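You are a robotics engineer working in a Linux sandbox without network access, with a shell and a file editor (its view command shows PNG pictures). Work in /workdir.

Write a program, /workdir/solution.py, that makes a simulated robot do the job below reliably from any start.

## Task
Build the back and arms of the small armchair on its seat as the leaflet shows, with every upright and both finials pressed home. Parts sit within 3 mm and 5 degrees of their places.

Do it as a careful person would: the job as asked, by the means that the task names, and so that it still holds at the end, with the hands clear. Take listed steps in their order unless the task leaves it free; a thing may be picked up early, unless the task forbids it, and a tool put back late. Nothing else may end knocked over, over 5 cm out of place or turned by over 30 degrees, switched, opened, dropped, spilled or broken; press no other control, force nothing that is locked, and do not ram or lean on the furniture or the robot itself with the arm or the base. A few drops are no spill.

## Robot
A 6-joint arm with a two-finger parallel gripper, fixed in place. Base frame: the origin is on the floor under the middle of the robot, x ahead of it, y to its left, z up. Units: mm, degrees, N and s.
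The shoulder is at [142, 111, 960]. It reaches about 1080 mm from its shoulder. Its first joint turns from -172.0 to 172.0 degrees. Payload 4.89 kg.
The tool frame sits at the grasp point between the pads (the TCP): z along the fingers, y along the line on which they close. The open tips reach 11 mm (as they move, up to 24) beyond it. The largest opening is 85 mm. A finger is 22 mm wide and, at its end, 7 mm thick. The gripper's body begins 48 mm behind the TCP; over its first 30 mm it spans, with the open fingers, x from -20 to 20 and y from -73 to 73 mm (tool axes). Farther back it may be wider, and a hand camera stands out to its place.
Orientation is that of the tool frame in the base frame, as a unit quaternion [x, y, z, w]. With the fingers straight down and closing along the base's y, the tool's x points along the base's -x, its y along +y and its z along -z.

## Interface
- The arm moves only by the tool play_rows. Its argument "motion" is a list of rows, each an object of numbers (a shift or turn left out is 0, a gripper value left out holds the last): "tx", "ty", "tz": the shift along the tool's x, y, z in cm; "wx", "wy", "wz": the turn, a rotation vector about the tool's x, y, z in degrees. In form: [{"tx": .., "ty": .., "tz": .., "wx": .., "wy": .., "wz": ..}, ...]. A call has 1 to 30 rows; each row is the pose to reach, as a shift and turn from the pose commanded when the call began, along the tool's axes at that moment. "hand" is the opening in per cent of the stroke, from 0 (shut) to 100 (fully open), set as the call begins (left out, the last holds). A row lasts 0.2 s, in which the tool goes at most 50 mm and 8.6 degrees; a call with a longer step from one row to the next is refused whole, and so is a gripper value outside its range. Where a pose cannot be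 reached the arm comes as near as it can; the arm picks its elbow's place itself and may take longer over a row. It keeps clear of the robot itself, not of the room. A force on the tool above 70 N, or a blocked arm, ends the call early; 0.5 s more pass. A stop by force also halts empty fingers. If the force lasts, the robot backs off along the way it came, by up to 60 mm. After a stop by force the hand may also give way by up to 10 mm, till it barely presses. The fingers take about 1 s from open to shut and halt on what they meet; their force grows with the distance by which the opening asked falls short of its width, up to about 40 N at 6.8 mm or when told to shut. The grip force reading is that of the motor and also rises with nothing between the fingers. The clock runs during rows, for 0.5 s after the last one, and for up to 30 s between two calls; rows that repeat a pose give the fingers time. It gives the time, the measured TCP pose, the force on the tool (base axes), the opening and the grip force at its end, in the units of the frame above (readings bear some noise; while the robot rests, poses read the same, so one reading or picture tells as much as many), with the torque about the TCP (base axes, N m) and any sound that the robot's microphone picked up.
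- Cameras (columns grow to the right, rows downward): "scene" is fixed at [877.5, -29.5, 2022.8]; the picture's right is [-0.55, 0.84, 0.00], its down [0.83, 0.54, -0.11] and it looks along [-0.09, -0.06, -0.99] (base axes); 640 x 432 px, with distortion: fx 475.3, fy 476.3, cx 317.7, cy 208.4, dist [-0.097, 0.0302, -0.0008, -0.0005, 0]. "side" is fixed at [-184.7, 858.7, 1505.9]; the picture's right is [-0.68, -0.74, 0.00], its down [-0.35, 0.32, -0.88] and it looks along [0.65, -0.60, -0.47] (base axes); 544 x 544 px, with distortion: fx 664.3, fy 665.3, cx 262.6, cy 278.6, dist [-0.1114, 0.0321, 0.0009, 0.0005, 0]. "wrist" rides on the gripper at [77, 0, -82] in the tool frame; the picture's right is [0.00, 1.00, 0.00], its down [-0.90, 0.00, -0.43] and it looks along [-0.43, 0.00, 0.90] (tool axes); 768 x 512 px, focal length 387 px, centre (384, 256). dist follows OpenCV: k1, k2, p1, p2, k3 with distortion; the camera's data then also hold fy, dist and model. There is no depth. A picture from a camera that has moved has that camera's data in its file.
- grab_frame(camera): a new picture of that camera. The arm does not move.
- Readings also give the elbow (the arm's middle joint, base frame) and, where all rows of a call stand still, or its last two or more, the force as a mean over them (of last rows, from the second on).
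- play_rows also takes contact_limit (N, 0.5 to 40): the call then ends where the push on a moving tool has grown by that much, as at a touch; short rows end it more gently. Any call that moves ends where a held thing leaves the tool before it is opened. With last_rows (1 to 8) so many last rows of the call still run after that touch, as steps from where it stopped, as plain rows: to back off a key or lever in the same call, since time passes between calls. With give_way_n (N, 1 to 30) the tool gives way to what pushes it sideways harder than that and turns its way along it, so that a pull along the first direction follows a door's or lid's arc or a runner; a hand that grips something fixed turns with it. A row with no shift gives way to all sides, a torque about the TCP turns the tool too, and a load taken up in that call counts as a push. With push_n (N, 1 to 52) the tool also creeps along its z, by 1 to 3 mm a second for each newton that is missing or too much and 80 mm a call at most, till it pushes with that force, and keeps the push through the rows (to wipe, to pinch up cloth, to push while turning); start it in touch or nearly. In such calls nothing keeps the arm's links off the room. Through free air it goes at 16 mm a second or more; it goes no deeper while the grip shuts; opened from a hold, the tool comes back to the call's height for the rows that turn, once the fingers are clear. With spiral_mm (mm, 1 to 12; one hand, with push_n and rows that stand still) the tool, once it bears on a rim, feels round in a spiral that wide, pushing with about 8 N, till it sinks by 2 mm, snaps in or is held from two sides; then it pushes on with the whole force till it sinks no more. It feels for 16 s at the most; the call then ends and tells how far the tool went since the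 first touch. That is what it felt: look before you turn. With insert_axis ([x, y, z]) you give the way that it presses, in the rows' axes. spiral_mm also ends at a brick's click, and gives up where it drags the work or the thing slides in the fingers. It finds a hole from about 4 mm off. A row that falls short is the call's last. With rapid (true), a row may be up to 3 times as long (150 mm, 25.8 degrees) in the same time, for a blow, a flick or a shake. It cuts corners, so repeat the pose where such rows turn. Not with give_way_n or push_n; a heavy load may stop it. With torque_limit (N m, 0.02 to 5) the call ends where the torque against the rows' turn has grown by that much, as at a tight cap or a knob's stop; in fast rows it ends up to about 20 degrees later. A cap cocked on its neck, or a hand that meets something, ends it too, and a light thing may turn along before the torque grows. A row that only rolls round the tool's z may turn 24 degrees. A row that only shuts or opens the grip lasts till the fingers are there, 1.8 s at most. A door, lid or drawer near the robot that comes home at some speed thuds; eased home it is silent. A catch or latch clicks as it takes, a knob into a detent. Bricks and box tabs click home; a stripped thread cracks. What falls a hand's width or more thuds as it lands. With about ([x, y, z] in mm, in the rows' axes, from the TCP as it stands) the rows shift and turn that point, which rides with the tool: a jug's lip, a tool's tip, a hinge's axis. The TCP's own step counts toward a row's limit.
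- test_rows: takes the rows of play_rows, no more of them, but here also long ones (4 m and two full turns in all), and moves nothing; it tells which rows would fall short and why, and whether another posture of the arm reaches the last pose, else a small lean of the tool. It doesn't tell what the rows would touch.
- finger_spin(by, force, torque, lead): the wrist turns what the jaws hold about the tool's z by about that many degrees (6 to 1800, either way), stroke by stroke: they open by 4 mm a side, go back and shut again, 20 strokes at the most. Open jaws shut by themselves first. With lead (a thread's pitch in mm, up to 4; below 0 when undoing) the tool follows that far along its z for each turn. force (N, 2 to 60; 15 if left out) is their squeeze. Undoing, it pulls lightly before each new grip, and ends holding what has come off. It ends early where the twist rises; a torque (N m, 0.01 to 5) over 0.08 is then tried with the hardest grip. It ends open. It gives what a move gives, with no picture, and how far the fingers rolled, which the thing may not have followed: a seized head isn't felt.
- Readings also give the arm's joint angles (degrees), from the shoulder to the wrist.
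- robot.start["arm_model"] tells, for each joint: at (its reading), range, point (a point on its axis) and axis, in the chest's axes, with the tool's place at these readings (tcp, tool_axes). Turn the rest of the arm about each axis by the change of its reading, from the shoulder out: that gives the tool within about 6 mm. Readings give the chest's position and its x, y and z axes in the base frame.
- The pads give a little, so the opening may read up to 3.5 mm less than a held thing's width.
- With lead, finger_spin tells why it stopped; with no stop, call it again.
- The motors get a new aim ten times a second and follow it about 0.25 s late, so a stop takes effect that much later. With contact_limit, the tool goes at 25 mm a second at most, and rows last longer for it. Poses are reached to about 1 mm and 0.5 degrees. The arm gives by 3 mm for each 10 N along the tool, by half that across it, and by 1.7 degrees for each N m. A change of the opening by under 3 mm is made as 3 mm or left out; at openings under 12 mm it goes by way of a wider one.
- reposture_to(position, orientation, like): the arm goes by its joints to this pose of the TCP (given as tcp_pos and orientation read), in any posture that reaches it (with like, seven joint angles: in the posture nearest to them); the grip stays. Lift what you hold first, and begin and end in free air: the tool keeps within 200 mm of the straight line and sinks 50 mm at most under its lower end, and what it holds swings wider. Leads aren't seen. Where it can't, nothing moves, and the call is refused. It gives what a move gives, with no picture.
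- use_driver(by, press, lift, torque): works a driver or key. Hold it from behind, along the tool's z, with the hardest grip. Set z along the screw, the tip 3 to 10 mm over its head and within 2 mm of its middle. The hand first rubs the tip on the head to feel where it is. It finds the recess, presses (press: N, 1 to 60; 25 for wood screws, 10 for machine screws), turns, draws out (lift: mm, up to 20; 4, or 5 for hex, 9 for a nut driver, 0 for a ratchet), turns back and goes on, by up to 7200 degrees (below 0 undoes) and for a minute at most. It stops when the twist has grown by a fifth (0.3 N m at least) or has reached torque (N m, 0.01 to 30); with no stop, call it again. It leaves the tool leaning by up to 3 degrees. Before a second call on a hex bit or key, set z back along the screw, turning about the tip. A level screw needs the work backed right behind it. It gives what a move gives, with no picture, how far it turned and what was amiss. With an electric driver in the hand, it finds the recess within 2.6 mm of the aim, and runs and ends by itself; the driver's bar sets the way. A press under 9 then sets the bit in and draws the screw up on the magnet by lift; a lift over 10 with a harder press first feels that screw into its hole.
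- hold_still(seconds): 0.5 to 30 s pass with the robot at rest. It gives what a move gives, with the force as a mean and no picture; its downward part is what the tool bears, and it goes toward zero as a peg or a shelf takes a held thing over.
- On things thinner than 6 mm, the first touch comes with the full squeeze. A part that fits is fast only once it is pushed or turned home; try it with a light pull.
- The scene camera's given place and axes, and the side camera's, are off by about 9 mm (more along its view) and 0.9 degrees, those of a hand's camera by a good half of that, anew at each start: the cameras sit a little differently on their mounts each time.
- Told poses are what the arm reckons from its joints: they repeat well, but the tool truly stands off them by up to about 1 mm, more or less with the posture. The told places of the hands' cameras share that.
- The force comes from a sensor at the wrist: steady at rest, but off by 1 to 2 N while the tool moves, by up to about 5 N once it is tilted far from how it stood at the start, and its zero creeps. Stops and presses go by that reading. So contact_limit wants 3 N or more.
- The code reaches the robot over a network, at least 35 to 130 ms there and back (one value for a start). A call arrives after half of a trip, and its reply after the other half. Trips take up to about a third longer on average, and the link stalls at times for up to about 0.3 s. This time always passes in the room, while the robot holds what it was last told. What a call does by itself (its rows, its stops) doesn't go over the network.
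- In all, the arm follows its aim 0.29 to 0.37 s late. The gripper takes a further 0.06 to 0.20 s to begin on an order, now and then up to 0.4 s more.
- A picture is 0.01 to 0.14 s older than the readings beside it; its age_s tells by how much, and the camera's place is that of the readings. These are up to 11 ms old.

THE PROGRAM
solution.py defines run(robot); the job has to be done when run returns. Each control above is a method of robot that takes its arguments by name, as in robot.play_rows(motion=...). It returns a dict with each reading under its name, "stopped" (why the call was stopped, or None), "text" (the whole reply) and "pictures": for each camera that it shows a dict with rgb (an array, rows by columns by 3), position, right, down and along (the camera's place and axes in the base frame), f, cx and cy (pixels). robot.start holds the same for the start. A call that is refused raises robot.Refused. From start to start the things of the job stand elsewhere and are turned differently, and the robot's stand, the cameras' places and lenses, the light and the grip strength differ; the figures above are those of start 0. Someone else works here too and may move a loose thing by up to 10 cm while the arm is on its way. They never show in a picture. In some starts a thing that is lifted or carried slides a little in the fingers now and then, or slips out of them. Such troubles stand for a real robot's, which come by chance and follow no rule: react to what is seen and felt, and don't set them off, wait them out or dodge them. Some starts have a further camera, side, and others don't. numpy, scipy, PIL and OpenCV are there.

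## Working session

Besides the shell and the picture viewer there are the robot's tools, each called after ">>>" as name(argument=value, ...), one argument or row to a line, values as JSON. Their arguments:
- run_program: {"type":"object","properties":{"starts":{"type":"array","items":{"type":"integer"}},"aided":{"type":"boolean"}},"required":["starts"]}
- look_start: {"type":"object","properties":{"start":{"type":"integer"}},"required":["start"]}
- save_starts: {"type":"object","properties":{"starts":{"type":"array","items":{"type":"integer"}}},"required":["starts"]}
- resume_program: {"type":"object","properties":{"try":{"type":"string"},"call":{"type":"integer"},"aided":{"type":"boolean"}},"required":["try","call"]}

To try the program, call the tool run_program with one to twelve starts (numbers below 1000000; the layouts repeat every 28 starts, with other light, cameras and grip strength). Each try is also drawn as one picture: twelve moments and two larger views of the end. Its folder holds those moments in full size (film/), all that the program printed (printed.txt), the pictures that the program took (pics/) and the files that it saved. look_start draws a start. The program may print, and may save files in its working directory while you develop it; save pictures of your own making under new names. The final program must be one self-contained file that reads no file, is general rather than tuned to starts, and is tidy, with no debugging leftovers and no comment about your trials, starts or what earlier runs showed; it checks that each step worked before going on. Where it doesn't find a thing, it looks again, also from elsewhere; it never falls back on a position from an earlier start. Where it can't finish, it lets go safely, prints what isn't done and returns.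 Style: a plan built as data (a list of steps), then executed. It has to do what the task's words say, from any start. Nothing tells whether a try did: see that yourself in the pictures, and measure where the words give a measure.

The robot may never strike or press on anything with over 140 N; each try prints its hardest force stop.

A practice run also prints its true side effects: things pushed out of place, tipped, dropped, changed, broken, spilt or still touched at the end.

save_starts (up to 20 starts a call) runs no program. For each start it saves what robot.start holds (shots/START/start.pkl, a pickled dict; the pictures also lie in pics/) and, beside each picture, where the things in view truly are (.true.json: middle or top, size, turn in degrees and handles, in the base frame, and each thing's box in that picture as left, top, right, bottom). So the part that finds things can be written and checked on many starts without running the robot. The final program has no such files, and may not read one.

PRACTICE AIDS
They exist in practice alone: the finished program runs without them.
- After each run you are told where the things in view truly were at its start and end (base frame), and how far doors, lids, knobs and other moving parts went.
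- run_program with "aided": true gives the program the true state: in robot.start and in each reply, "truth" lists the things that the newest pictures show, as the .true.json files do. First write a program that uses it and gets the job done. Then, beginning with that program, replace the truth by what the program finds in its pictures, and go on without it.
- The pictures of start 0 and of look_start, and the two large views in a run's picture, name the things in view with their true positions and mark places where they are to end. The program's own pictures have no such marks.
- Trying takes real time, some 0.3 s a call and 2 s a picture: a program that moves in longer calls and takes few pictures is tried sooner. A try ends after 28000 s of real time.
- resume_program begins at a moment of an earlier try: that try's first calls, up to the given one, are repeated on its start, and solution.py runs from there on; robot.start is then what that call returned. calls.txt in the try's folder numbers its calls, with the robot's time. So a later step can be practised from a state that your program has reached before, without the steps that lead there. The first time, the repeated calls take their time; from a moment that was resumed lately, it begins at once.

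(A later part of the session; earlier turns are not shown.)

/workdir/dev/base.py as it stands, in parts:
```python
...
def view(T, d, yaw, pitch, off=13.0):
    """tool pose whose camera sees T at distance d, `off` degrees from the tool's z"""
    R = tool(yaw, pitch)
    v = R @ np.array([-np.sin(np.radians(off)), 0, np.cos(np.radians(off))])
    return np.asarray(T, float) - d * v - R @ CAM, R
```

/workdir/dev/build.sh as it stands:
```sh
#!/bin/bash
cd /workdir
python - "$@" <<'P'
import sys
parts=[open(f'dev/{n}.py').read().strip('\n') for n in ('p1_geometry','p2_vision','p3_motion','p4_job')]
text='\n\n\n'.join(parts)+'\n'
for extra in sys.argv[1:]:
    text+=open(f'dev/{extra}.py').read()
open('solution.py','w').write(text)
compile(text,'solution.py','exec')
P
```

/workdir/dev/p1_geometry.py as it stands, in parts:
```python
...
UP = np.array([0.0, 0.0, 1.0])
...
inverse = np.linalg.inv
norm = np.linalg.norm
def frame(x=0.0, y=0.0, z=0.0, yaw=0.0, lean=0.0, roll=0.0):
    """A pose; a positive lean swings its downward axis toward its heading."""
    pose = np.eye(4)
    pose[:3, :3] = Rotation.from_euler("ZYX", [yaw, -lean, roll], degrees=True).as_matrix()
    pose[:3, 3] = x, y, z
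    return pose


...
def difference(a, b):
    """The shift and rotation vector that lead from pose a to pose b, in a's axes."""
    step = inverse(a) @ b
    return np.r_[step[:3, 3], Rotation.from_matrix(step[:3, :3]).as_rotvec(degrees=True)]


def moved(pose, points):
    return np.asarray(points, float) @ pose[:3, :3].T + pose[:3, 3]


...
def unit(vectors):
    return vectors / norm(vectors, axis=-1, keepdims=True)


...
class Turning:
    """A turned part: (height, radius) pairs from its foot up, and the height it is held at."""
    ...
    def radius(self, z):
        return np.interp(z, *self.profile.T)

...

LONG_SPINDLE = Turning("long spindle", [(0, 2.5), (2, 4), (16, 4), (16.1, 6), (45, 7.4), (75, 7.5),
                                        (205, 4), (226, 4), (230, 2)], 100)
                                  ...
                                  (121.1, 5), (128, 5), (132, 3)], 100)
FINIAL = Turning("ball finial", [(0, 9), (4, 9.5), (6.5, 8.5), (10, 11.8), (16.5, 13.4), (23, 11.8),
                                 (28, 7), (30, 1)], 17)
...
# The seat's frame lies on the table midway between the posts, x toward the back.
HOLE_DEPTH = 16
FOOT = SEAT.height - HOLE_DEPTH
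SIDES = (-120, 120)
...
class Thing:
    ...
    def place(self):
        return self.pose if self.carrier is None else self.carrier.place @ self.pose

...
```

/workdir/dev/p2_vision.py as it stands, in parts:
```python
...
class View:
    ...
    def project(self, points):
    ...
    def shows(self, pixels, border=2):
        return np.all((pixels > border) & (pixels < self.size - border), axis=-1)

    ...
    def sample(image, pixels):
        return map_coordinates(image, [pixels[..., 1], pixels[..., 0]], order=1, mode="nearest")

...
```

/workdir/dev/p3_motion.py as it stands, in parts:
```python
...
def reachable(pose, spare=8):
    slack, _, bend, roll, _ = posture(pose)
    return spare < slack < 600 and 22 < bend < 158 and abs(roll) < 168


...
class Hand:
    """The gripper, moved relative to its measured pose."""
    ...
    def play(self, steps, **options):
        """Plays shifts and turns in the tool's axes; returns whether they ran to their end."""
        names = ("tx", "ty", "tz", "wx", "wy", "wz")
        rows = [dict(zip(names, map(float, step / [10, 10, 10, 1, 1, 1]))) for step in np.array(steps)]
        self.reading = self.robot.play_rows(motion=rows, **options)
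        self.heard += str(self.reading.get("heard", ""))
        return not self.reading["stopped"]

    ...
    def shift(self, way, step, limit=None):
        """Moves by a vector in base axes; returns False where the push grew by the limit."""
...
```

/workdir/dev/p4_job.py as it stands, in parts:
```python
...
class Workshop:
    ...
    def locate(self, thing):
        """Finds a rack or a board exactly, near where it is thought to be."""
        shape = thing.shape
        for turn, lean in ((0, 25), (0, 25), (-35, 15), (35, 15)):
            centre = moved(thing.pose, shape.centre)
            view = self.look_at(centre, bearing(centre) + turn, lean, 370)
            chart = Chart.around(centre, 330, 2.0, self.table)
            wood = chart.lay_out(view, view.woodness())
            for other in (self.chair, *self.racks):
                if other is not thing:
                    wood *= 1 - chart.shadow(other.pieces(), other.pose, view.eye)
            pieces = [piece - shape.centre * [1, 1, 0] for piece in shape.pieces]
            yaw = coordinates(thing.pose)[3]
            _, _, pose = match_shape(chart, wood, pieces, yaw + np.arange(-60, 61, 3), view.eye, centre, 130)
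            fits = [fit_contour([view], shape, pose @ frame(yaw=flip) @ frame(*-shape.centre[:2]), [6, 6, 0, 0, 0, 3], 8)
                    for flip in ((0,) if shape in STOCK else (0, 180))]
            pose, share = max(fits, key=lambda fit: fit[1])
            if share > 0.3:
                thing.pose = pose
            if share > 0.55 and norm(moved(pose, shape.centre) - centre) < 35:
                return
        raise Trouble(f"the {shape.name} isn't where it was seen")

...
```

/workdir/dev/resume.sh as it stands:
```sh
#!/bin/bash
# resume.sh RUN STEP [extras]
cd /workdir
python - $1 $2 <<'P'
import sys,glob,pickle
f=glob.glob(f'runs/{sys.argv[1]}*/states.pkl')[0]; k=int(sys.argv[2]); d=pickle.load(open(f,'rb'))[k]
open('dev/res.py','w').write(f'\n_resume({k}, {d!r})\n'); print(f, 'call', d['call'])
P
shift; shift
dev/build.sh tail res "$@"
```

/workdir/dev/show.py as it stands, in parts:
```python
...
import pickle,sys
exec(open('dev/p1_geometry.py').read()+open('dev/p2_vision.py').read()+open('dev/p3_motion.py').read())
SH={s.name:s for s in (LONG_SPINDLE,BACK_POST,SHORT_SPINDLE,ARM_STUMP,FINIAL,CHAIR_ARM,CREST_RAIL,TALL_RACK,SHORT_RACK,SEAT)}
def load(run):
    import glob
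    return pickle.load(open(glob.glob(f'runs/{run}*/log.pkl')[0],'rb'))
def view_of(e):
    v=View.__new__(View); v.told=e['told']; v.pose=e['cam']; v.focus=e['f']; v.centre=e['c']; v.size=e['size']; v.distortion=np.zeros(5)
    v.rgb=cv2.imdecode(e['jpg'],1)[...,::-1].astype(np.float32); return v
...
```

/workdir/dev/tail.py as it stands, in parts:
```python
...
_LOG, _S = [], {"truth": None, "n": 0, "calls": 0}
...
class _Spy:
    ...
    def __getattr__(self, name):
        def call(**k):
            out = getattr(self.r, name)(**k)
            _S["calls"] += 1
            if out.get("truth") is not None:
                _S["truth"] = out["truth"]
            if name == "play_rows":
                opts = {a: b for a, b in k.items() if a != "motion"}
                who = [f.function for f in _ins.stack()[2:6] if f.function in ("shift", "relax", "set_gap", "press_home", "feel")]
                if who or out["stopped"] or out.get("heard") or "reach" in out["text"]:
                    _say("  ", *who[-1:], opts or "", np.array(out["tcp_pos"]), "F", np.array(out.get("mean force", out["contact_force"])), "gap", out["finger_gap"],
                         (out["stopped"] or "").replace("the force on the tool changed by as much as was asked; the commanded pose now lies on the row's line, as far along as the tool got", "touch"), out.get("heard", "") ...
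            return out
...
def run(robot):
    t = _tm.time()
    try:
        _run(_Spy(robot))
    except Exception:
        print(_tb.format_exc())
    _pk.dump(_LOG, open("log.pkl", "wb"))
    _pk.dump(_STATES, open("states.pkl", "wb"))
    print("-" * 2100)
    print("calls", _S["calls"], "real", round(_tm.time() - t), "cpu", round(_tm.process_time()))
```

View /workdir/pics/show.png

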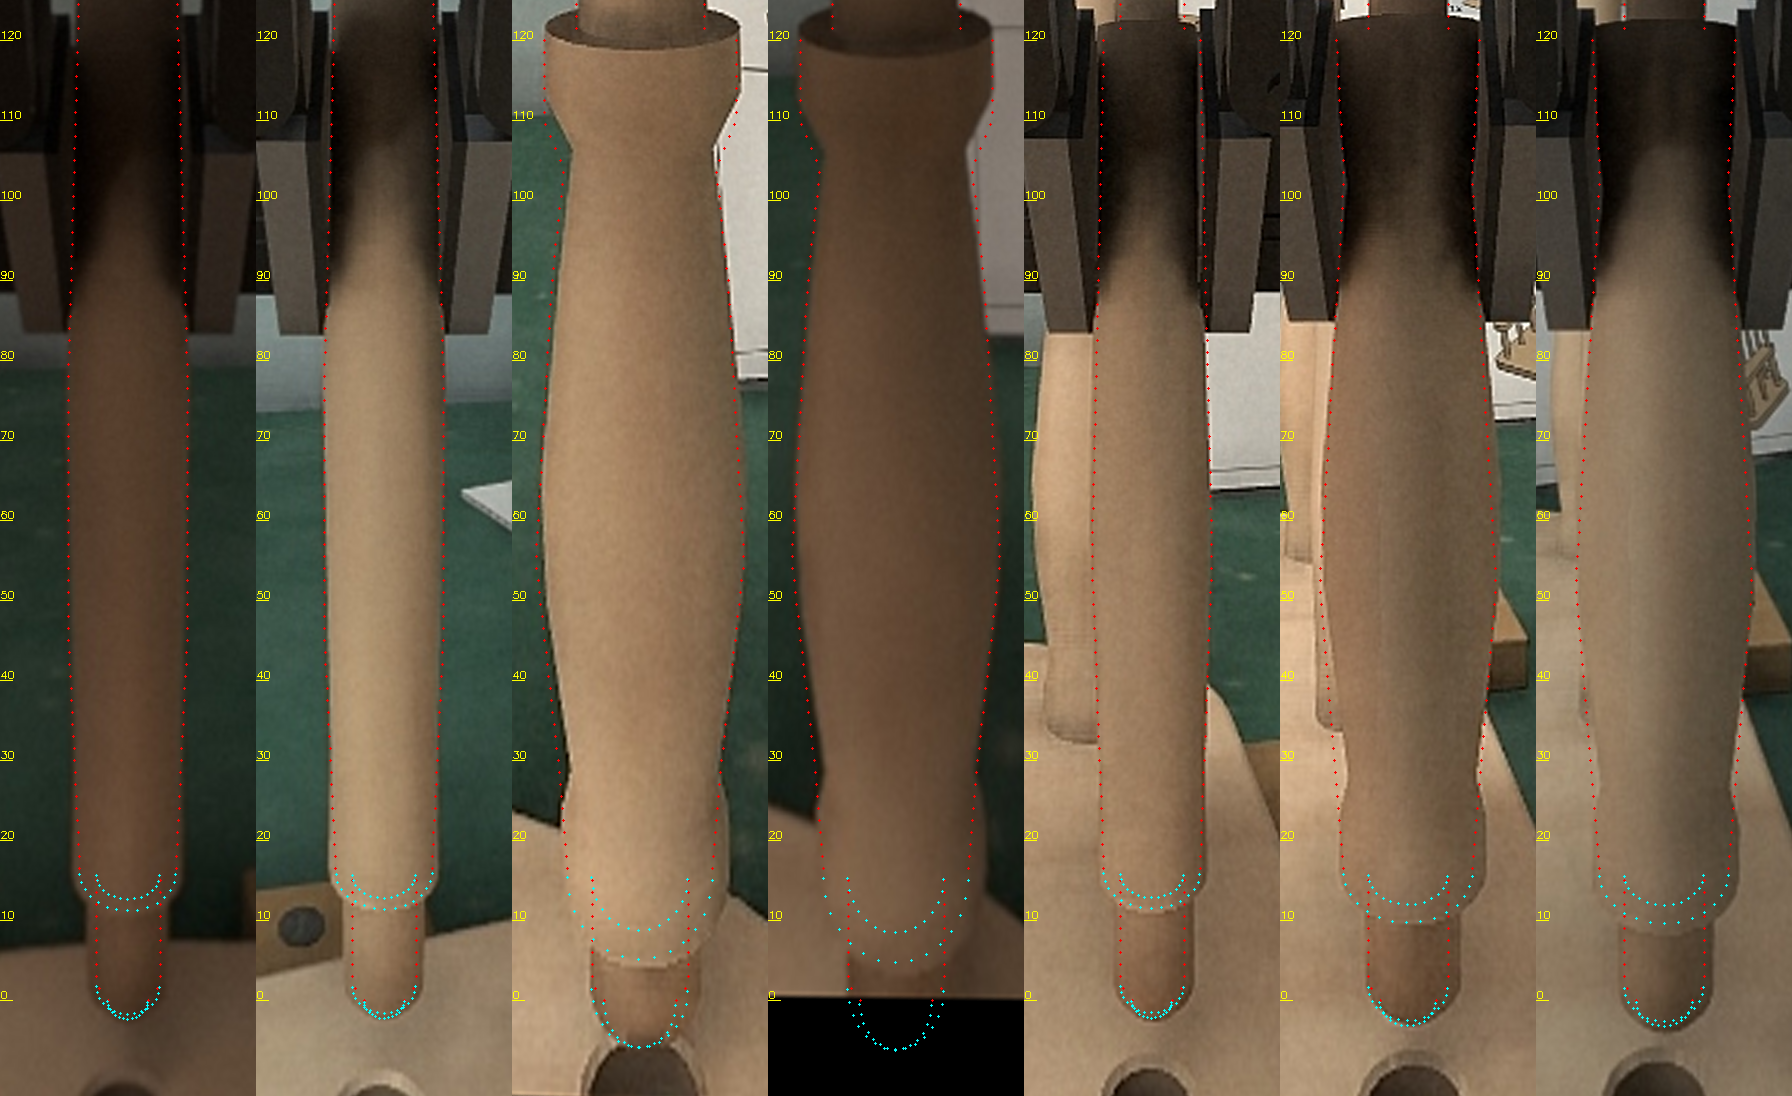

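```bash
cd /workdir; cat > dev/prof2.py <<'E'
exec(open('dev/show.py').read().split("if __name__")[0])
np.set_printoptions(suppress=True,linewidth=220,precision=1)
import collections
R=collections.defaultdict(list); T=collections.defaultdict(list)
for r in sys.argv[1:]:
  for e in load(r):
    if e['who']!='see_in_hand' or e['shape'] not in ('long spindle','back post','short spindle','arm stump'): continue
    if abs(difference(e['pose'],e['out'])[2])>3.5: continue
    v=view_of(e); P=e['pose']@frame(y=difference(e['pose'],e['out'])[1]); sh=SH[e['shape']]
    eye=moved(inverse(P),v.eye); d=unit(-eye*[1,1,0]); side=np.cross(d,UP)
    Z=np.arange(2,124,2.); row=[]
    for z in Z:
        r0=sh.radius(z)+(0.8 if z<22 else 0); u=np.arange(-2,2,0.05); w=[]
        for s in (-1,1):
            pts=(s*(r0+u))[:,None,None]*side+(z+np.array([-.5,0,.5]))[None,:,None]*UP; px=v.project(moved(P,pts))
            c=np.stack([v.sample(v.rgb[...,k],px).mean(1) for k in range(3)],-1); g=norm(gaussian_filter1d(c,5,axis=0,order=1),axis=1)
            w.append(r0+u[g.argmax()] if v.shows(px).all() else np.nan)
        row.append(np.mean(w))
    R[e['shape']].append(row)
    z=np.arange(-10,15,0.05); px=v.project(moved(P,z[:,None,None]*UP+np.linspace(-1,1,5)[None,:,None]*side)); g=gaussian_filter1d(v.sample(v.rgb[...,1],px).mean(1),8,order=1)
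    a=z[z<0][np.argmin(g[z<0])]; b=z[z>2][np.argmax(g[z>2])]; D=norm(eye[:2])
    T[e['shape']].append((a,b,(eye[2]-a)/D,(eye[2]-b)/D))
for k,v in R.items():
    print(k,len(v),[(int(z),round(float(x),1)) for z,x in zip(Z,np.nanmedian(v,0)) if x==x and (z<40 or z%4==0) and (z<88 or k=='back post')]); print(np.round(T[k],2).tolist())
E
python dev/prof2.py 011_start1 011_start2 011_start5 2>/dev/null
```

```text
long spindle 15 [(2, 4.9), (4, 4.9), (6, 4.9), (8, 4.9), (10, 5.0), (12, 5.1), (14, 6.3), (16, 6.4), (18, 6.8), (20, 6.8), (22, 6.7), (24, 6.7), (26, 6.7), (28, 6.7), (30, 6.7), (32, 6.7), (34, 6.7), (36, 6.7), (38, 6.8), (40, 6.9), (44, 7.0), (48, 7.1), (52, 7.1), (56, 7.2), (60, 7.3), (64, 7.4), (68, 7.5), (72, 7.6), (76, 7.6), (80, 7.6)]
[[-2.9, 10.65, 0.96, 0.85], [-1.35, 12.25, 0.95, 0.84], [-2.85, 10.45, 0.97, 0.86], [-2.65, 11.0, 0.97, 0.85], [-2.5, 11.0, 0.96, 0.85], [-3.45, 10.3, 0.92, 0.8], [-2.3, 5.9, 0.91, 0.84], [-2.2, 11.4, 0.91, 0.8], [-2.85, 10.8, 0.92, 0.81], [-3.4, 10.4, 0.91, 0.8], [-3.45, 10.15, 0.93, 0.81], [-4.15, 8.35, 0.94, 0.83], [-2.4, 11.15, 0.92, 0.81], [-3.05, 3.95, 0.93, 0.87], [-2.6, 10.8, 0.93, 0.81]]
back post 5 [(2, 7.0), (4, 6.2), (6, 6.6), (8, 7.3), (10, 7.9), (12, 6.9), (14, 8.2), (16, 6.8), (18, 10.5), (20, 10.6), (22, 10.5), (24, 10.3), (26, 9.9), (28, 9.4), (30, 9.5), (32, 9.8), (34, 10.0), (36, 10.3), (38, 10.6), (40, 10.9), (44, 11.5), (48, 12.0), (52, 12.3), (56, 12.5), (60, 12.7), (64, 12.8), (68, 12.6), (72, 12.3), (76, 11.9), (80, 11.5), (84, 11.2), (88, 10.8), (92, 10.4), (96, 10.0), (100, 9.5), (104, 9.1), (108, 9.9), (112, 11.9), (116, 12.3), (120, 12.2)]
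[[-10.0, 3.15, 1.41, 1.3], [-0.9, 4.2, 1.28, 1.24], [-0.05, 3.7, 1.28, 1.25], [-0.7, 2.1, 1.28, 1.26], [-3.55, 3.45, 1.31, 1.25]]
short spindle 4 [(2, 5.0), (4, 5.0), (6, 5.1), (8, 5.0), (10, 5.0), (12, 5.1), (14, 6.3), (16, 6.3), (18, 6.7), (20, 6.7), (22, 6.7), (24, 6.6), (26, 6.6), (28, 6.6), (30, 6.6), (32, 6.7), (34, 6.8), (36, 6.8), (38, 6.9), (40, 7.1), (44, 7.1), (48, 7.2), (52, 7.4), (56, 7.5), (60, 7.6), (64, 7.5), (68, 7.4), (72, 7.7)]
[[-2.65, 10.9, 0.91, 0.8], [-2.4, 11.35, 0.91, 0.79], [-3.1, 10.4, 0.93, 0.82], [-3.55, 9.65, 0.94, 0.82]]
arm stump 3 [(2, 5.9), (4, 6.0), (6, 6.0), (8, 6.1), (10, 6.5), (12, 6.0), (14, 5.1), (16, 5.2), (18, 9.2), (20, 9.2), (22, 9.1), (24, 8.9), (26, 8.4), (28, 8.2), (30, 8.5), (32, 8.7), (34, 9.5), (36, 10.5), (38, 10.2), (40, 10.3), (44, 10.4), (48, 10.7), (52, 11.2), (56, 11.1), (60, 11.3), (64, 11.3), (68, 11.0), (72, 10.5)]
[[-3.0, 9.55, 0.92, 0.82], [-4.0, 8.15, 0.94, 0.84], [-5.55, 7.05, 0.94, 0.84]]
```

```bash
cd /workdir; grep -h "hole \[" runs/011_start[125]/printed.txt; grep -n "" runs/011_start1/calls.txt | sed -n '175,182p' | cut -c1-200; cat > dev/x_sp.py <<'E'
def _run(robot):
    h = Hand(robot); _S["shop"] = type("S", (), dict(hand=h))
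    for k in range(3):
        h.shift(-2.5 * UP, 1); print(h.reading["moment"])
    h.shift(7 * UP, 1)
    ok = h.play(np.zeros((3, 6)), push_n=12.0, spiral_mm=3.0, insert_axis=(-UP @ h.place[:3, :3]).tolist())
    print(h.reading["text"])
E
dev/build.sh tail x_sp
```

```text
[40] hole [-0.1  0.5  0. ]
[97] hole [0.2 0.3 0. ]
[37] hole [0.  0.3 0. ]
[94] hole [-0.   0.3  0. ]
[149] hole [-0.2  0.6  0. ]
[229] hole [0.3 0.4 0. ]
[279] hole [0.8 0.2 0. ]
175:175 379.7 s play_rows
176:176 381.2 s play_rows
177:177 382.6 s play_rows
178:178 385.2 s play_rows
```

>>> resume_program(
  try="runs/011_start1",
  call=178,
  aided=true,
)

```text
start 1: the program ran to its end; ended at 402 s after 5 calls; force stops 0; side effects: armchair post2 is still touched; picture: runs/012_start1/film.png
truly, at the start (base frame, mm): chair arm middle [766.0, -422.0, 749.0], turned -92.0 degrees; chair arm middle [838.0, -585.0, 749.0], turned -172.0 degrees; curved crest rail middle [778.0, 379.0, 761.0], turned -14.0 degrees; back post middle [796.0, 220.0, 883.0], turned -99.0 degrees; back post middle [787.0, 165.0, 883.0], turned -99.0 degrees; long spindle middle [741.0, 229.0, 863.0], turned -99.0 degrees; long spindle middle [732.0, 174.0, 863.0], turned -99.0 degrees; long spindle middle [686.0, 238.0, 863.0], turned -99.0 degrees; long spindle middle [677.0, 183.0, 863.0], turned -99.0 degrees; long spindle middle [626.0, 219.0, 863.0], turned -99.0 degrees; arm stump middle [872.0, -264.0, 814.0], turned -75.0 degrees; arm stump middle [887.0, -318.0, 814.0], turned -75.0 degrees; short spindle middle [818.0, -278.0, 814.0], turned -75.0 degrees; short spindle middle [833.0, -332.0, 814.0], turned -75.0 degrees; ball finial middle [764.0, -293.0, 791.0], turned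 -75.0 degrees; ball finial middle [779.0, -347.0, 791.0], turned -75.0 degrees
truly, at the end (base frame, mm): chair arm middle [766.0, -422.0, 749.0], turned -92.0 degrees; chair arm middle [838.0, -585.0, 749.0], turned -172.0 degrees; curved crest rail middle [778.0, 379.0, 761.0], turned -14.0 degrees; back post middle [796.0, 220.0, 883.0], turned -99.0 degrees; back post middle [800.0, -169.0, 886.0], turned -111.0 degrees; long spindle middle [814.0, 26.0, 861.0], turned -120.0 degrees; long spindle middle [813.0, -126.0, 861.0], turned -51.0 degrees; long spindle middle [821.0, -12.0, 861.0], turned -131.0 degrees; long spindle middle [821.0, -88.0, 861.0], turned -45.0 degrees; long spindle middle [824.0, -50.0, 861.0], turned -124.0 degrees; arm stump middle [872.0, -264.0, 814.0], turned -75.0 degrees; arm stump middle [887.0, -318.0, 814.0], turned -75.0 degrees; short spindle middle [818.0, -278.0, 814.0], turned -75.0 degrees; short spindle middle [833.0, -332.0, 814.0], turned -75.0 degrees; ball finial middle [764.0, -293.0, 791.0], turned -75.0 degrees; ball finial middle [779.0, -347.0, 791.0], turned -75.0 degrees
 182.2, 71.8, -19.4]
elbow: [279.0, -113.1, 1306.8]
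joints allow a turn about the tool's z of: [190.0, -150.0]
the tool went since the first touch: [2.8, 1.9, -12.2]
chest position: [0.0, 0.1, 960.1]
chest axes: [[1.0, 0.0, 0.0], [0.0, 1.0, 0.0], [0.0, 0.0, 1.0]]
stopped in row 3: it sank and bears again, or is held from two sides; the commanded pose is now the measured one
-----------------------------------------------------------------------------------------------------------------------------------------------------------------------------------------------------------------------------------------------------------------------------------------------------------------------------------------------------------------------------------------------------------------------------------------------------------------------------------------------------------------------------------------------------------------------------------------------------------------------------------------------------------------------------------------------------------------------------------------------------------------------------------------------------------------------------------------------------------------------------------------------------------------------------------------------------------------------------------------------------------------------------------------------------------------------------------------------------------------------------------------------------------------------------------------------------------------------------------------------------------------------------------------------------------------------------------------------------------------------------------------------------------------------------------------------------------------------------------------------------------------------------------------------------------------------------------------------------------------------------------------------------------------------------------------------------------------------------------------------------------------------------------------------------------------------------------------------------------------------------------------------------------------------------------------------------------------------------------------------------------------------------------------------------------------------------------------------------------------------------------------------------------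-------------------------
calls 5 real 31 cpu 1
```

```bash
cd /workdir; cat runs/012*/printed.txt | cut -c1-900 | grep -v -- "-----"
```

```text
[1]    shift  [ 791.2 -169.3  912.5] F [-2.   1.3  5.9] gap 15.6   
[0.01, 0.0, -0.09]
[2]    shift  [ 791.8 -170.1  912.5] F [-1.9  0.  11.5] gap 15.6   
[-0.11, 0.05, -0.02]
[3]    shift  [ 791.8 -169.8  912.3] F [-1.3 -0.6 15.2] gap 15.6   
[-0.12, 0.04, -0.02]
[4]    shift  [ 792.  -170.   912.3] F [-0.9 -0.6  4.1] gap 15.6   
[5]    {'push_n': 12.0, 'spiral_mm': 3.0, 'insert_axis': [0.7081345937907195, 0.010532278370799453, 0.705998915147306]} [ 794.6 -168.2  899.9] F [-1.2 -0.3  8. ] gap 15.6 stopped in row 3: it sank and bears again, or is held from two sides; the commanded pose is now the measured one  
time: 401.8
tcp_pos: [794.6, -168.2, 899.9]
orientation: [0.022, 0.924, -0.01, 0.382]
contact_force: [-1.1, 0.2, 1.5]
mean force: [-1.19, -0.35, 7.99]
moment: [-0.05, -0.06, -0.06]
finger_gap: 15.6
finger_force: 27.8
joint angles: [-29.0, 35.4, 0.0, 105.0, 182.2, 71.8, -19.4]
elbow: [279.0, -113.1, 1306.8]
joints allow a turn about the tool's z of: [190.0, -150.0]
the tool went since the first touch: [2.8, 1.9, -12.2]
chest position: [0.0, 0.1, 960.1]
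chest axes: [[1.0, 0.0, 0.0], [0.0, 1.0, 0.0], [0.0, 0.0, 1.0]]
stopped in row 3: it sank and bears again, or is held from two sides; the commanded pose is now the measured one
calls 5 real 31 cpu 1
```

```bash
cd /workdir; python - <<'E'
p=open('dev/p1_geometry.py').read()
old=p[p.index("LONG_SPINDLE = "):p.index("FINIAL = ")]
new='''def tenon(radius, shoulder):
    return [(0, radius - 1.7), (1.7, radius), (HOLE_DEPTH, radius), (HOLE_DEPTH + 0.1, shoulder)]


HOLE_DEPTH = 16
LONG_SPINDLE = Turning("long spindle", tenon(4.95, 6.6) + [(33, 6.6), (75, 7.5), (205, 4), (228, 4), (230, 2.5)], 100)
BACK_POST = Turning("back post", tenon(6.95, 10.4) + [(23, 10.4), (28, 9.2), (48, 12), (63, 12.8), (106, 8.9), (113, 12.1),
                                                      (121, 12.1), (121.1, 8), (182, 8), (212, 6), (269, 6), (271, 5)], 116)
SHORT_SPINDLE = Turning("short spindle", tenon(4.95, 6.6) + [(29, 6.6), (58, 7.5), (121, 6), (121.1, 4), (130, 4),
                                                             (132, 2.5)], 100)
ARM_STUMP = Turning("arm stump", tenon(5.95, 9) + [(23, 9), (27, 8), (46, 10.6), (60, 11.1), (103, 8), (115, 9), (121, 9),
                                                   (121.1, 5), (130, 5), (132, 3.5)], 100)
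'''
p=p.replace("HOLE_DEPTH = 16\n","").replace(old,new)
open('dev/p1_geometry.py','w').write(p)
p=open('dev/p4_job.py').read()
p=p.replace("yaw + np.arange(-60, 61, 3), view.eye, centre, 130)","yaw + np.arange(-15, 16, 3), view.eye, centre, 45)")
open('dev/p4_job.py','w').write(p)
p=open('dev/p3_motion.py').read()
p=p.replace("abs(roll) < 168","abs(roll) < 164")
open('dev/p3_motion.py','w').write(p)
p=open('dev/tail.py').read()
p=p.replace('''"gap", out["finger_gap"],''','''"M", out["moment"], "gap", out["finger_gap"],''').replace('print("-" * 2100)','print(" " * 2100 + ".")')
open('dev/tail.py','w').write(p)
E
dev/resume.sh 011_start5 11
```

```text
runs/011_start5/states.pkl call 316
```

>>> resume_program(
  try="runs/011_start5",
  call=316,
  aided=true,
)

```text
start 5: the program ran to its end; ended at 1148 s after 194 calls; force stops 0; side effects: none; picture: runs/013_start5/film.png
truly, at the start (base frame, mm): chair arm middle [724.0, -345.0, 749.0], turned -92.0 degrees; chair arm middle [728.0, -467.0, 749.0], turned -95.0 degrees; curved crest rail middle [693.0, 484.0, 761.0], turned -169.0 degrees; back post middle [801.0, 364.0, 883.0], turned -95.0 degrees; back post middle [797.0, 308.0, 883.0], turned -95.0 degrees; long spindle middle [746.0, 368.0, 863.0], turned -95.0 degrees; long spindle middle [741.0, 312.0, 863.0], turned -95.0 degrees; long spindle middle [690.0, 373.0, 863.0], turned -95.0 degrees; long spindle middle [685.0, 317.0, 863.0], turned -95.0 degrees; long spindle middle [632.0, 350.0, 863.0], turned -95.0 degrees; arm stump middle [853.0, -197.0, 814.0], turned -90.0 degrees; arm stump middle [853.0, -253.0, 814.0], turned -90.0 degrees; short spindle middle [797.0, -197.0, 814.0], turned -90.0 degrees; short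 spindle middle [797.0, -253.0, 814.0], turned -90.0 degrees; ball finial middle [741.0, -196.0, 791.0], turned -90.0 degrees; ball finial middle [741.0, -252.0, 791.0], turned -90.0 degrees
truly, at the end (base frame, mm): chair arm middle [709.0, -70.0, 876.0], turned -90.0 degrees; chair arm middle [709.0, 170.0, 876.0], turned -90.0 degrees; curved crest rail middle [805.0, 50.0, 983.0], turned -90.0 degrees; back post middle [798.0, 170.0, 882.0], turned -118.0 degrees; back post middle [798.0, -70.0, 882.0], turned -123.0 degrees; long spindle middle [814.0, 126.0, 861.0], turned -179.0 degrees; long spindle middle [813.0, -26.0, 861.0], turned -51.0 degrees; long spindle middle [821.0, 88.0, 861.0], turned -135.0 degrees; long spindle middle [821.0, 12.0, 861.0], turned -55.0 degrees; long spindle middle [824.0, 50.0, 861.0], turned -123.0 degrees; arm stump middle [632.0, -70.0, 812.0], turned -83.0 degrees; arm stump middle [632.0, 170.0, 812.0], turned -56.0 degrees; short spindle middle [715.0, -70.0, 812.0], turned -82.0 degrees; short spindle middle [715.0, 170.0, 812.0], turned -57.0 degrees; ball finial middle [798.0, -70.0, 1020.0], turned -65.0 degrees; ball finial middle [798.0, 170.0, 1020.0], turned -63.0 degrees
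4 1032.3] F [-0.3 -0.4  3.9] M [0.16, 0.0, 0.07] gap 26.5   
[507]    press_home  [ 792.   169.5 1032.3] F [-2.1 -2.9  2.2] M [0.19, 0.04, 0.04] gap 26.5   
[508]    press_home  [ 792.   169.4 1032.3] F [-1.3 -1.2 -1. ] M [0.2, 0.05, 0.04] gap 26.5   
[509]    set_gap {'hand': 44.705882352941174} [ 791.9  169.4 1033.5] F [-0.8 -0.8  0.8] M [0.08, 0.03, 0.07] gap 37.5   
                                                                                                                                                                                                                                                                                                                                                                                                                                                                                                                                                                                                                                                                                                                                                                                                                                                                                                                                                                                                                                                                                                                                                                                                                                                                                                                                                                                                                                                                                                                                                                                                                                                                                                                                                                                                                                                                                                                                                                                                                                                                                                           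                                                                         .
calls 510 real 634 cpu 7
```

```bash
cd /workdir; cat runs/013*/printed.txt | cut -c1-200 | grep -v "^ *\.\?$" | sed 's/{.contact_limit.: /L/; s/stopped in row//; s/   */ /g'
```

```text
[316] === step 11 chair arm
[318] fit#0 locate chair arm moved [-0.9 0.3 0. 0. 0. 0.2] share 0.99 yaw -1.8 true-fit [ 0.1 -0.2 0.3] yaw -92.0 tilt 0
[318] fit#1 locate chair arm moved [-1.8 1.5 0. 0. 0. 0.8] share 0.37 yaw 178.8 true-fit [-0.1 0.1 0.3] yaw -92.0 tilt 0
[319] set_gap {'hand': 59.55882352941177} [ 633.3 -300.6 1013.9] F [-1.9 -0.7 0.2] M [0.11, -0.18, 0.12] gap 50.8 
[321] fit#2 take chair arm moved [-1.1 -0. 0. 0. 0. 0. ] share 0.89 yaw -1.8 true-fit [ 1.1 -0.2 0.3] yaw -92.0 tilt 0
[325] set_gap {'hand': 0.0} [ 686.8 -344. 764.1] F [-1.2 -0.7 0.1] M [0.16, -0.03, 0.03] gap 39.2 
[326] shift L6} [ 686.8 -344. 808.7] F [-0.2 -0.5 -1.3] M [0.09, 0.0, 0.01] gap 39.2 
[332] fit#3 see_in_hand chair arm moved [-0.4 -0.2 0.9 -0.1 -0.5 0.2] share 0.85 yaw 0.6 true-fit [2. 1.2 0.2] yaw -89.0 tilt 0
[334] shift L9} [ 672.6 -69.5 1022.7] F [-0.5 -0.3 -0.7] M [0.05, -0.06, 0.02] gap 39.2 
[335] shift L9} [673. -69.4 997.7] F [-0.8 -0.6 -0.2] M [0.09, -0.08, 0.01] gap 39.2 
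[336] shift L9} [673.1 -69.7 972.7] F [-0.5 -0.7 -0.1] M [0.1, -0.04, 0.01] gap 39.2 
[337] shift L9} [673. -69.6 947.2] F [-0.4 -0.3 -0.7] M [0.06, -0.03, 0.01] gap 39.2 
[338] shift L9} [672.7 -69.4 922.6] F [-0.6 -0.7 -0.4] M [0.12, -0.05, 0.01] gap 39.2 
[339] shift L9} [672.9 -69.4 897.9] F [-0.7 -0.7 -0.5] M [0.11, -0.04, 0.02] gap 39.2 
[340] shift L9} [672.9 -69.8 890.9] F [-0.7 -0.1 0.7] M [-0.01, -0.16, -0.01] gap 39.2 7: touch 
[341] press_home [673. -70. 890.8] F [-1.7 0.3 7.6] M [-0.01, -0.08, 0.0] gap 39.2 
[342] press_home [673.3 -70.1 890.6] F [-2.6 0.8 14.2] M [0.04, 0.05, 0.01] gap 39.2 
[343] press_home [673.2 -69.9 887.8] F [-1.6 -0. 13.7] M [0.07, 0.01, 0.03] gap 39.2 
[344] press_home [673.8 -69.7 885.1] F [-1.7 -0.2 15.3] M [0.14, 0.05, 0.05] gap 39.2 
[345] press_home [673.7 -69.8 882.3] F [-1.1 -0.7 15.5] M [0.12, 0.05, 0.04] gap 39.2 
[346] press_home [673.9 -69.8 879.5] F [-0.9 -0.6 15. ] M [0.11, 0.01, 0.03] gap 38.8 
[347] press_home [674.3 -69.6 876.4] F [-1.4 -0.5 15.4] M [0.1, 0.04, 0.04] gap 38.8 
[348] press_home [674.4 -69.8 873.7] F [-0.3 -0.4 15. ] M [0.12, 0.09, 0.02] gap 38.8 
[349] press_home [674.4 -69.5 870.6] F [-0.6 -0.3 14.7] M [0.11, 0.07, 0.04] gap 38.8 
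[350] press_home [674.4 -69.5 866.9] F [-0.1 -0.3 14.7] M [0.11, -0.02, 0.0] gap 38.8 
[351] press_home [673.9 -69.9 864.7] F [ 1. -0.5 15.3] M [0.14, 0.06, 0.02] gap 38.8 
[352] press_home [674.3 -69.6 861.3] F [ 0. -0.9 14.6] M [0.13, 0.02, 0.04] gap 38.8 
[353] press_home [673.3 -69.2 861.1] F [ 0.1 -1. 0.9] M [0.14, -0.18, 0.0] gap 38.5 
[354] set_gap {'hand': 59.55882352941177} [673.3 -69.2 861.1] F [-0.9 -0.6 0.2] M [0.1, -0.15, 0.01] gap 50.5 
[355] === step 12 chair arm
[357] fit#4 locate chair arm moved [-0.6 -1.5 0. 0. 0. -1. ] share 0.98 yaw -5.0 true-fit [-0.4 0.8 0.3] yaw -95.0 tilt 0
[357] fit#5 locate chair arm moved [-2.4 2.2 0. 0. 0. 1.5] share 0.59 yaw 177.5 true-fit [-0.9 0.6 0.3] yaw -95.0 tilt 0
[358] set_gap {'hand': 59.55882352941177} [ 642.1 -414.3 1013.1] F [-1.1 -1.2 -0.2] M [0.15, -0.13, 0.11] gap 50.5 
[360] fit#6 take chair arm moved [-1.3 0.4 0. 0. 0. -0. ] share 0.92 yaw -5.0 true-fit [0.9 0.2 0.3] yaw -95.0 tilt 0
[364] set_gap {'hand': 0.0} [ 691.1 -463.5 764. ] F [-0.4 -0.1 0.1] M [0.06, -0.06, 0.01] gap 39.2 
[365] shift L6} [ 691.2 -464.3 808.3] F [-0.9 -0.3 -1.1] M [0.05, -0.13, -0.01] gap 39.2 
[372] fit#7 see_in_hand chair arm moved [-0.7 -0.2 0.6 -0. -0.3 0. ] share 0.79 yaw 0.1 true-fit [ 1.6 -0.2 0.3] yaw -90.0 tilt 1
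[376] shift L9} [ 673.4 170.2 1022.3] F [-1. -0.6 -0.3] M [0.1, -0.13, 0.01] gap 39.2 
[377] shift L9} [673.5 170.3 997.6] F [-1.1 -0.7 -0.7] M [0.11, -0.09, 0.01] gap 39.2 
[378] shift L9} [673.4 170.3 972.2] F [-0.5 -1.1 -0.6] M [0.16, -0.04, 0.02] gap 39.2 
[379] shift L9} [673.3 170.6 947.3] F [-0.4 -0.2 -0.3] M [0.05, -0.03, 0.02] gap 39.2 
[380] shift L9} [673.5 170.3 922.4] F [-0.1 -0.2 -0.6] M [0.03, 0.02, 0.02] gap 39.2 
[381] shift L9} [673.6 170.3 896.8] F [-1.4 -0.5 -0.1] M [0.06, -0.09, 0.02] gap 39.2 
[382] shift L9} [673.8 170.3 890.9] F [-0.4 -0.8 0.8] M [0.11, 0.01, 0.03] gap 39.2 7: touch 
[383] press_home [673.7 170.3 890.8] F [-1.6 -0.8 7.1] M [0.09, 0.07, 0.04] gap 39.2 
[384] press_home [673.9 170.3 890.8] F [-2.7 -0.8 13.6] M [0.09, 0.12, 0.04] gap 39.2 
[385] press_home [674.4 170.3 888.2] F [-2.3 -0.6 14.3] M [0.08, 0.1, 0.03] gap 39.2 
[386] press_home [674.8 170.3 885.8] F [-2.8 -0.5 15.2] M [0.07, 0.01, 0.03] gap 39.2 
[387] press_home [674.6 170.7 883.8] F [-2.2 -0.8 17.2] M [-0.05, 0.09, 0.02] gap 39.2 
[388] press_home [674.6 170.2 880.8] F [-1.6 -0.5 17. ] M [0.09, 0.1, 0.03] gap 38.8 
[389] press_home [674.9 170.7 877.6] F [-1.1 -1.5 15.7] M [0.03, 0.13, 0.02] gap 38.8 
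[390] press_home [674.8 170.6 874.5] F [-0.6 -1.2 16.1] M [-0.03, 0.16, 0.01] gap 38.8 
[391] press_home [674.7 170.4 871.4] F [ 0.5 0.7 15.8] M [-0.02, 0.1, 0.01] gap 38.8 
[392] press_home [674.9 170.3 868.3] F [-0.2 0.3 16.2] M [-0.01, 0.06, 0.01] gap 38.5 
[393] press_home [674.9 170.3 865.7] F [-0.2 0.8 17.3] M [-0.03, 0.06, 0.02] gap 38.5 
[394] press_home [675.1 170.3 862.9] F [ 0.8 0.7 17.5] M [0.03, 0.13, 0.02] gap 38.5 
[395] press_home [674.6 170.7 863. ] F [ 1.1 -0.7 3.7] M [0.03, -0.09, 0.0] gap 38.5 
[396] press_home [674.7 170.8 863.8] F [-0. -0.1 -0. ] M [0.01, 0.06, 0.02] gap 38.5 
[397] set_gap {'hand': 59.55882352941177} [674.7 170.8 863.8] F [-0.1 -0. 0.6] M [0.0, 0.01, 0.01] gap 50.5 
[398] === step 13 crest rail
[400] fit#8 locate crest rail moved [0.2 1.2 0. 0. 0. 0.1] share 0.90 yaw -79.9 true-fit [4.3 1.9 0.3] yaw -169.0 tilt 0
[400] fit#9 locate crest rail moved [-2. 0.5 0. 0. 0. -2.1] share 0.09 yaw 97.9 true-fit [ 3.7 11.7 0.3] yaw -169.0 tilt 0
[401] set_gap {'hand': 38.23529411764706} [ 617.9 418.3 1025.3] F [-0.6 -0.8 0.1] M [0.12, -0.09, 0.04] gap 32.5 
[404] fit#10 take crest rail moved [-0.4 0.9 0. 0. 0. 0.2] share 0.69 yaw -79.7 true-fit [3.5 1.3 0.3] yaw -169.0 tilt 0
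[408] set_gap {'hand': 0.0} [692.2 464.7 774.6] F [-0.8 -0.8 0.4] M [0.11, -0.07, 0.03] gap 20.8 
[409] shift L6} [692.3 464.8 819.4] F [-1.1 -0.5 -1.8] M [0.08, -0.11, 0.0] gap 20.8 
[417] fit#11 see_in_hand crest rail moved [ 0.5 1.9 -0.5 -0.6 0.1 -0.4] share 0.80 yaw -0.7 true-fit [-0.1 1.6 0.6] yaw -90.0 tilt 1
[420] shift L9} [ 823.1 47.5 1033.1] F [-0.5 -0.6 -1.6] M [-0.01, -0.1, 0.02] gap 20.8 
[421] shift L9} [ 823.9 47.6 1008. ] F [-0.5 -0.5 -0.8] M [0.04, -0.04, 0.01] gap 20.8 
[422] shift L9} [824.3 47.3 996.5] F [-1.8 0. 7. ] M [-0.09, -0.02, 0.02] gap 20.8 
[423] shift L9} [824.4 47.3 996.3] F [-1.6 -0.1 14.4] M [0.02, 0.0, 0.03] gap 20.8 
[424] shift L9} [823.9 47.6 994.6] F [-0.9 -0.8 19.2] M [0.12, -0.04, 0.02] gap 20.8 
[425] shift L9} [824.6 47.4 993.2] F [-0.7 -0.4 19.2] M [0.13, 0.03, 0.01] gap 20.8 
[426] shift L9} [824. 47.5 991.4] F [-0.2 -1.2 18.8] M [0.14, 0.04, 0.01] gap 20.8 
[427] shift L9} [823.9 47.5 991.4] F [ 0.3 -1.4 16.6] M [0.13, 0.02, 0.03] gap 20.8 
[428] shift L9} [824.2 47.4 991.3] F [-1. -0.6 14.6] M [0.11, 0.02, 0.02] gap 20.8 
[429] shift L9} [823.9 47.5 991.4] F [ 0.4 -1.4 12.9] M [0.11, 0.0, 0.02] gap 20.8 
[430] shift L9} [824.1 47.5 991.4] F [-0.9 -0.6 11. ] M [0.1, 0.01, 0.01] gap 20.8 
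[431] shift L9} [824.2 47.4 991.4] F [-0.9 -0.6 9.1] M [0.1, -0.01, 0.04] gap 20.8 
[432] press_home [824.2 47.4 991.3] F [-1. -0.7 14.6] M [0.13, 0.05, 0.02] gap 20.8 
[433] press_home [824.6 47.4 990.3] F [-1.6 -0.6 18.7] M [0.15, -0.03, 0.03] gap 20.8 
[434] press_home [823.9 47.8 987.8] F [-0.6 -1.4 18.9] M [0.13, 0.0, 0.03] gap 20.8 
[435] press_home [824.6 47.5 984.6] F [-1.4 -0.7 19.3] M [0.12, 0.05, 0.01] gap 20.8 
[436] press_home [824.3 47.8 981.4] F [-0.7 -0.8 19.4] M [0.05, 0.01, 0.03] gap 20.8 
[437] press_home [824.7 47.8 978.5] F [-0.6 -1. 18.9] M [0.18, 0.16, 0.03] gap 20.8 
[438] press_home [824. 47.5 975.5] F [ 0.1 -0.6 19.3] M [0.02, 0.17, 0.02] gap 20.8 
[439] press_home [824.4 47.7 972. ] F [-0.5 -0.6 18.8] M [0.02, 0.07, 0.01] gap 20.8 
[440] press_home [824. 47.8 969.4] F [-1.1 -0.7 18.9] M [0.08, 0.02, 0.01] gap 20.5 
[441] press_home [824.3 47.9 967.2] F [-0.9 -1.4 20.7] M [0.13, 0.05, 0.02] gap 20.5 
[442] press_home [824.3 48. 966.9] F [-1.1 -1.5 26.6] M [0.17, 0.12, 0.02] gap 20.5 
[443] press_home [824.4 48. 966.8] F [-1.5 -1.4 30.4] M [0.19, 0.13, 0.02] gap 20.5 
[444] press_home [823.9 47.5 966.7] F [-0.6 -0.9 8.8] M [0.1, -0.06, 0.01] gap 20.5 
[445] press_home [823.9 47.5 966.8] F [-0.9 -0.9 1.6] M [0.12, -0.09, 0.01] gap 20.5 
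[446] set_gap {'hand': 38.23529411764706} [823.8 47.2 965.8] F [-0.5 -0.5 0.9] M [0.07, -0.05, 0.02] gap 32.0 
[447] === step 14 ball finial
[453] fit#12 locate short rack moved [-0.2 0.4 0. 0. 0. 0. ] share 1.00 yaw -0.4 
[454] set_gap {'hand': 44.705882352941174} [ 699. -194.6 1022.1] F [-0.8 -1.5 0.8] M [0.21, -0.04, 0.12] gap 38.0 
[460] fit#13 take short rack moved [-0.1 -0.3 0. 0. 0. 0. ] share 0.94 yaw -0.3 
[460] fit#14 take ball finial moved [1. 0. 0. 0. 0. 0.] share 0.65 yaw -16.1 true-fit [-1.7 0.5 0.3] yaw -90.0 tilt 0
[464] set_gap {'hand': 0.0} [ 735.5 -194. 803.2] F [-1.3 -1. 0.7] M [0.15, -0.09, 0.12] gap 26.0 
[465] shift L6} [ 735.1 -194. 848.5] F [-1. -0.9 -0.2] M [0.12, -0.11, 0.1] gap 26.0 
[471] fit#15 cap ball finial moved [-0.1 -0.6 -0.2 0. 0. 0. ] share 0.67 yaw 9.7 true-fit [-0.9 0.4 0.6] yaw -65.0 tilt 0
[475] shift L9} [ 791.7 -70.7 1032.4] F [-1.2 -0.7 6.9] M [0.12, -0.09, 0.08] gap 26.0 
[476] press_home [ 791.6 -70.7 1032.3] F [-1. -0.5 12.3] M [0.11, -0.13, 0.07] gap 26.0 
[477] press_home [ 791.7 -70.9 1031.1] F [-0.3 -0.2 16.6] M [0.13, -0.06, 0.09] gap 26.0 snap 
[478] press_home [ 791.8 -70.9 1031.1] F [-0.4 -0.8 5.3] M [0.11, -0.1, 0.06] gap 26.0 
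[479] press_home [ 791.8 -70.9 1031.1] F [-0.6 -1. 1.8] M [0.08, -0.01, 0.07] gap 26.0 
[480] set_gap {'hand': 44.705882352941174} [ 791.8 -70.9 1031.1] F [-0.8 -1. 1.3] M [0.09, 0.01, 0.09] gap 37.5 
[481] === step 15 ball finial
[483] fit#16 locate short rack moved [-1.7 -0.3 0. 0. 0. 0. ] share 1.00 yaw -0.3 
[484] set_gap {'hand': 44.705882352941174} [ 699.6 -194.6 1022.7] F [-1.5 -0.9 0.7] M [0.14, -0.12, 0.1] gap 37.5 
[486] fit#17 take short rack moved [-0.1 0.3 0. 0. 0. 0.1] share 0.95 yaw -0.2 
[486] fit#18 take ball finial moved [0.5 0.5 0. 0. 0. 0. ] share 0.68 yaw -20.3 true-fit [-1.2 0.3 0.3] yaw -90.0 tilt 0
[490] set_gap {'hand': 0.0} [ 735.3 -250.4 804.6] F [-1.1 -1.5 1.6] M [0.18, -0.06, 0.14] gap 26.5 
[491] shift L6} [ 735.1 -250.5 849. ] F [-0.6 -1.4 0.1] M [0.21, 0.0, 0.13] gap 26.5 
[497] fit#19 cap ball finial moved [-0.2 -0.3 -0.6 0. 0. 0. ] share 0.65 yaw 7.7 true-fit [-0.6 -0. 1.3] yaw -63.0 tilt 1
[501] shift L9} [ 791.7 169.4 1033.8] F [-0.7 -0.3 6.7] M [0.12, -0.08, 0.08] gap 26.5 
[502] press_home [ 791.6 169.3 1033.6] F [-1.3 -0.6 11.7] M [0.14, -0.08, 0.09] gap 26.5 
[503] press_home [ 791.6 169.3 1033.5] F [-1.5 -0.6 15. ] M [0.14, -0.13, 0.09] gap 26.5 
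[504] press_home [ 791.7 169.4 1032.2] F [ 4.3 1. 18.9] M [0.08, -0.12, 0.11] gap 26.5 snap 
[505] press_home [ 791.9 169.4 1032.3] F [-0.7 -0.3 6.7] M [0.11, -0.02, 0.06] gap 26.5 
[506] press_home [ 791.9 169.4 1032.3] F [-0.3 -0.4 3.9] M [0.16, 0.0, 0.07] gap 26.5 
[507] press_home [ 792. 169.5 1032.3] F [-2.1 -2.9 2.2] M [0.19, 0.04, 0.04] gap 26.5 
[508] press_home [ 792. 169.4 1032.3] F [-1.3 -1.2 -1. ] M [0.2, 0.05, 0.04] gap 26.5 
[509] set_gap {'hand': 44.705882352941174} [ 791.9 169.4 1033.5] F [-0.8 -0.8 0.8] M [0.08, 0.03, 0.07] gap 37.5 
calls 510 real 634 cpu 7
```

```bash
cd /workdir; ls runs/013_start5 runs/013_start5/film; python -c "
import cv2; i=cv2.imread('runs/013_start5/film.png'); print(i.shape)"
```

```text
runs/013_start5:
calls.txt
film
film.png
log.pkl
pics
printed.txt
solution.py
states.pkl

runs/013_start5/film:
00_0s.png
01_42s.png
02_82s.png
03_139s.png
04_194s.png
05_272s.png
06_379s.png
07_529s.png
08_690s.png
09_852s.png
10_1001s.png
11_1148s.png
(1000, 1280, 3)
```

View /workdir/runs/013_start5/film.png

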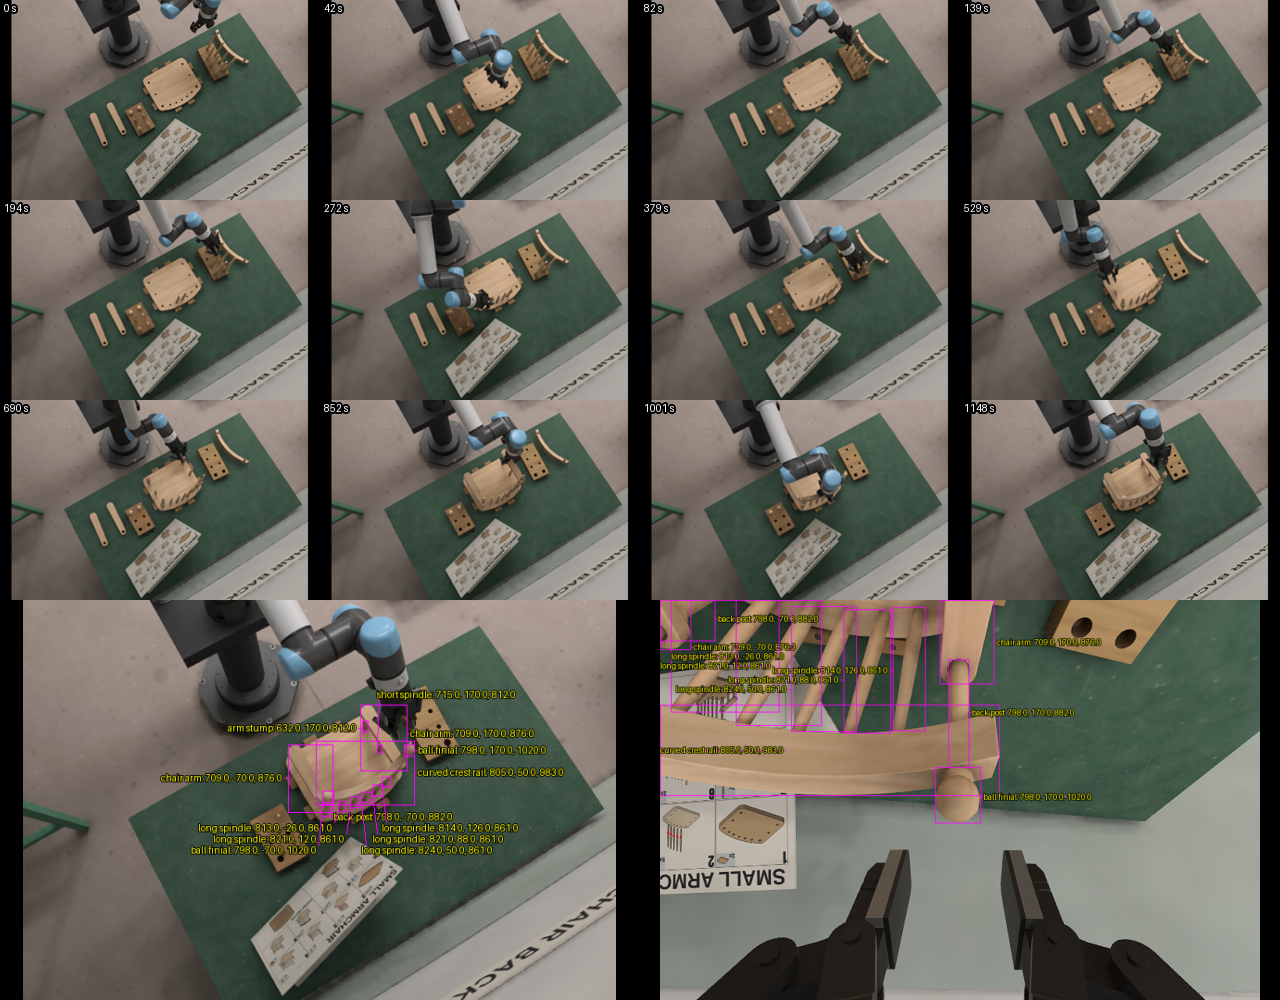

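```bash
cd /workdir; python dev/show.py 013 8 10 11 2 3 15
```

```text
(no output)
```

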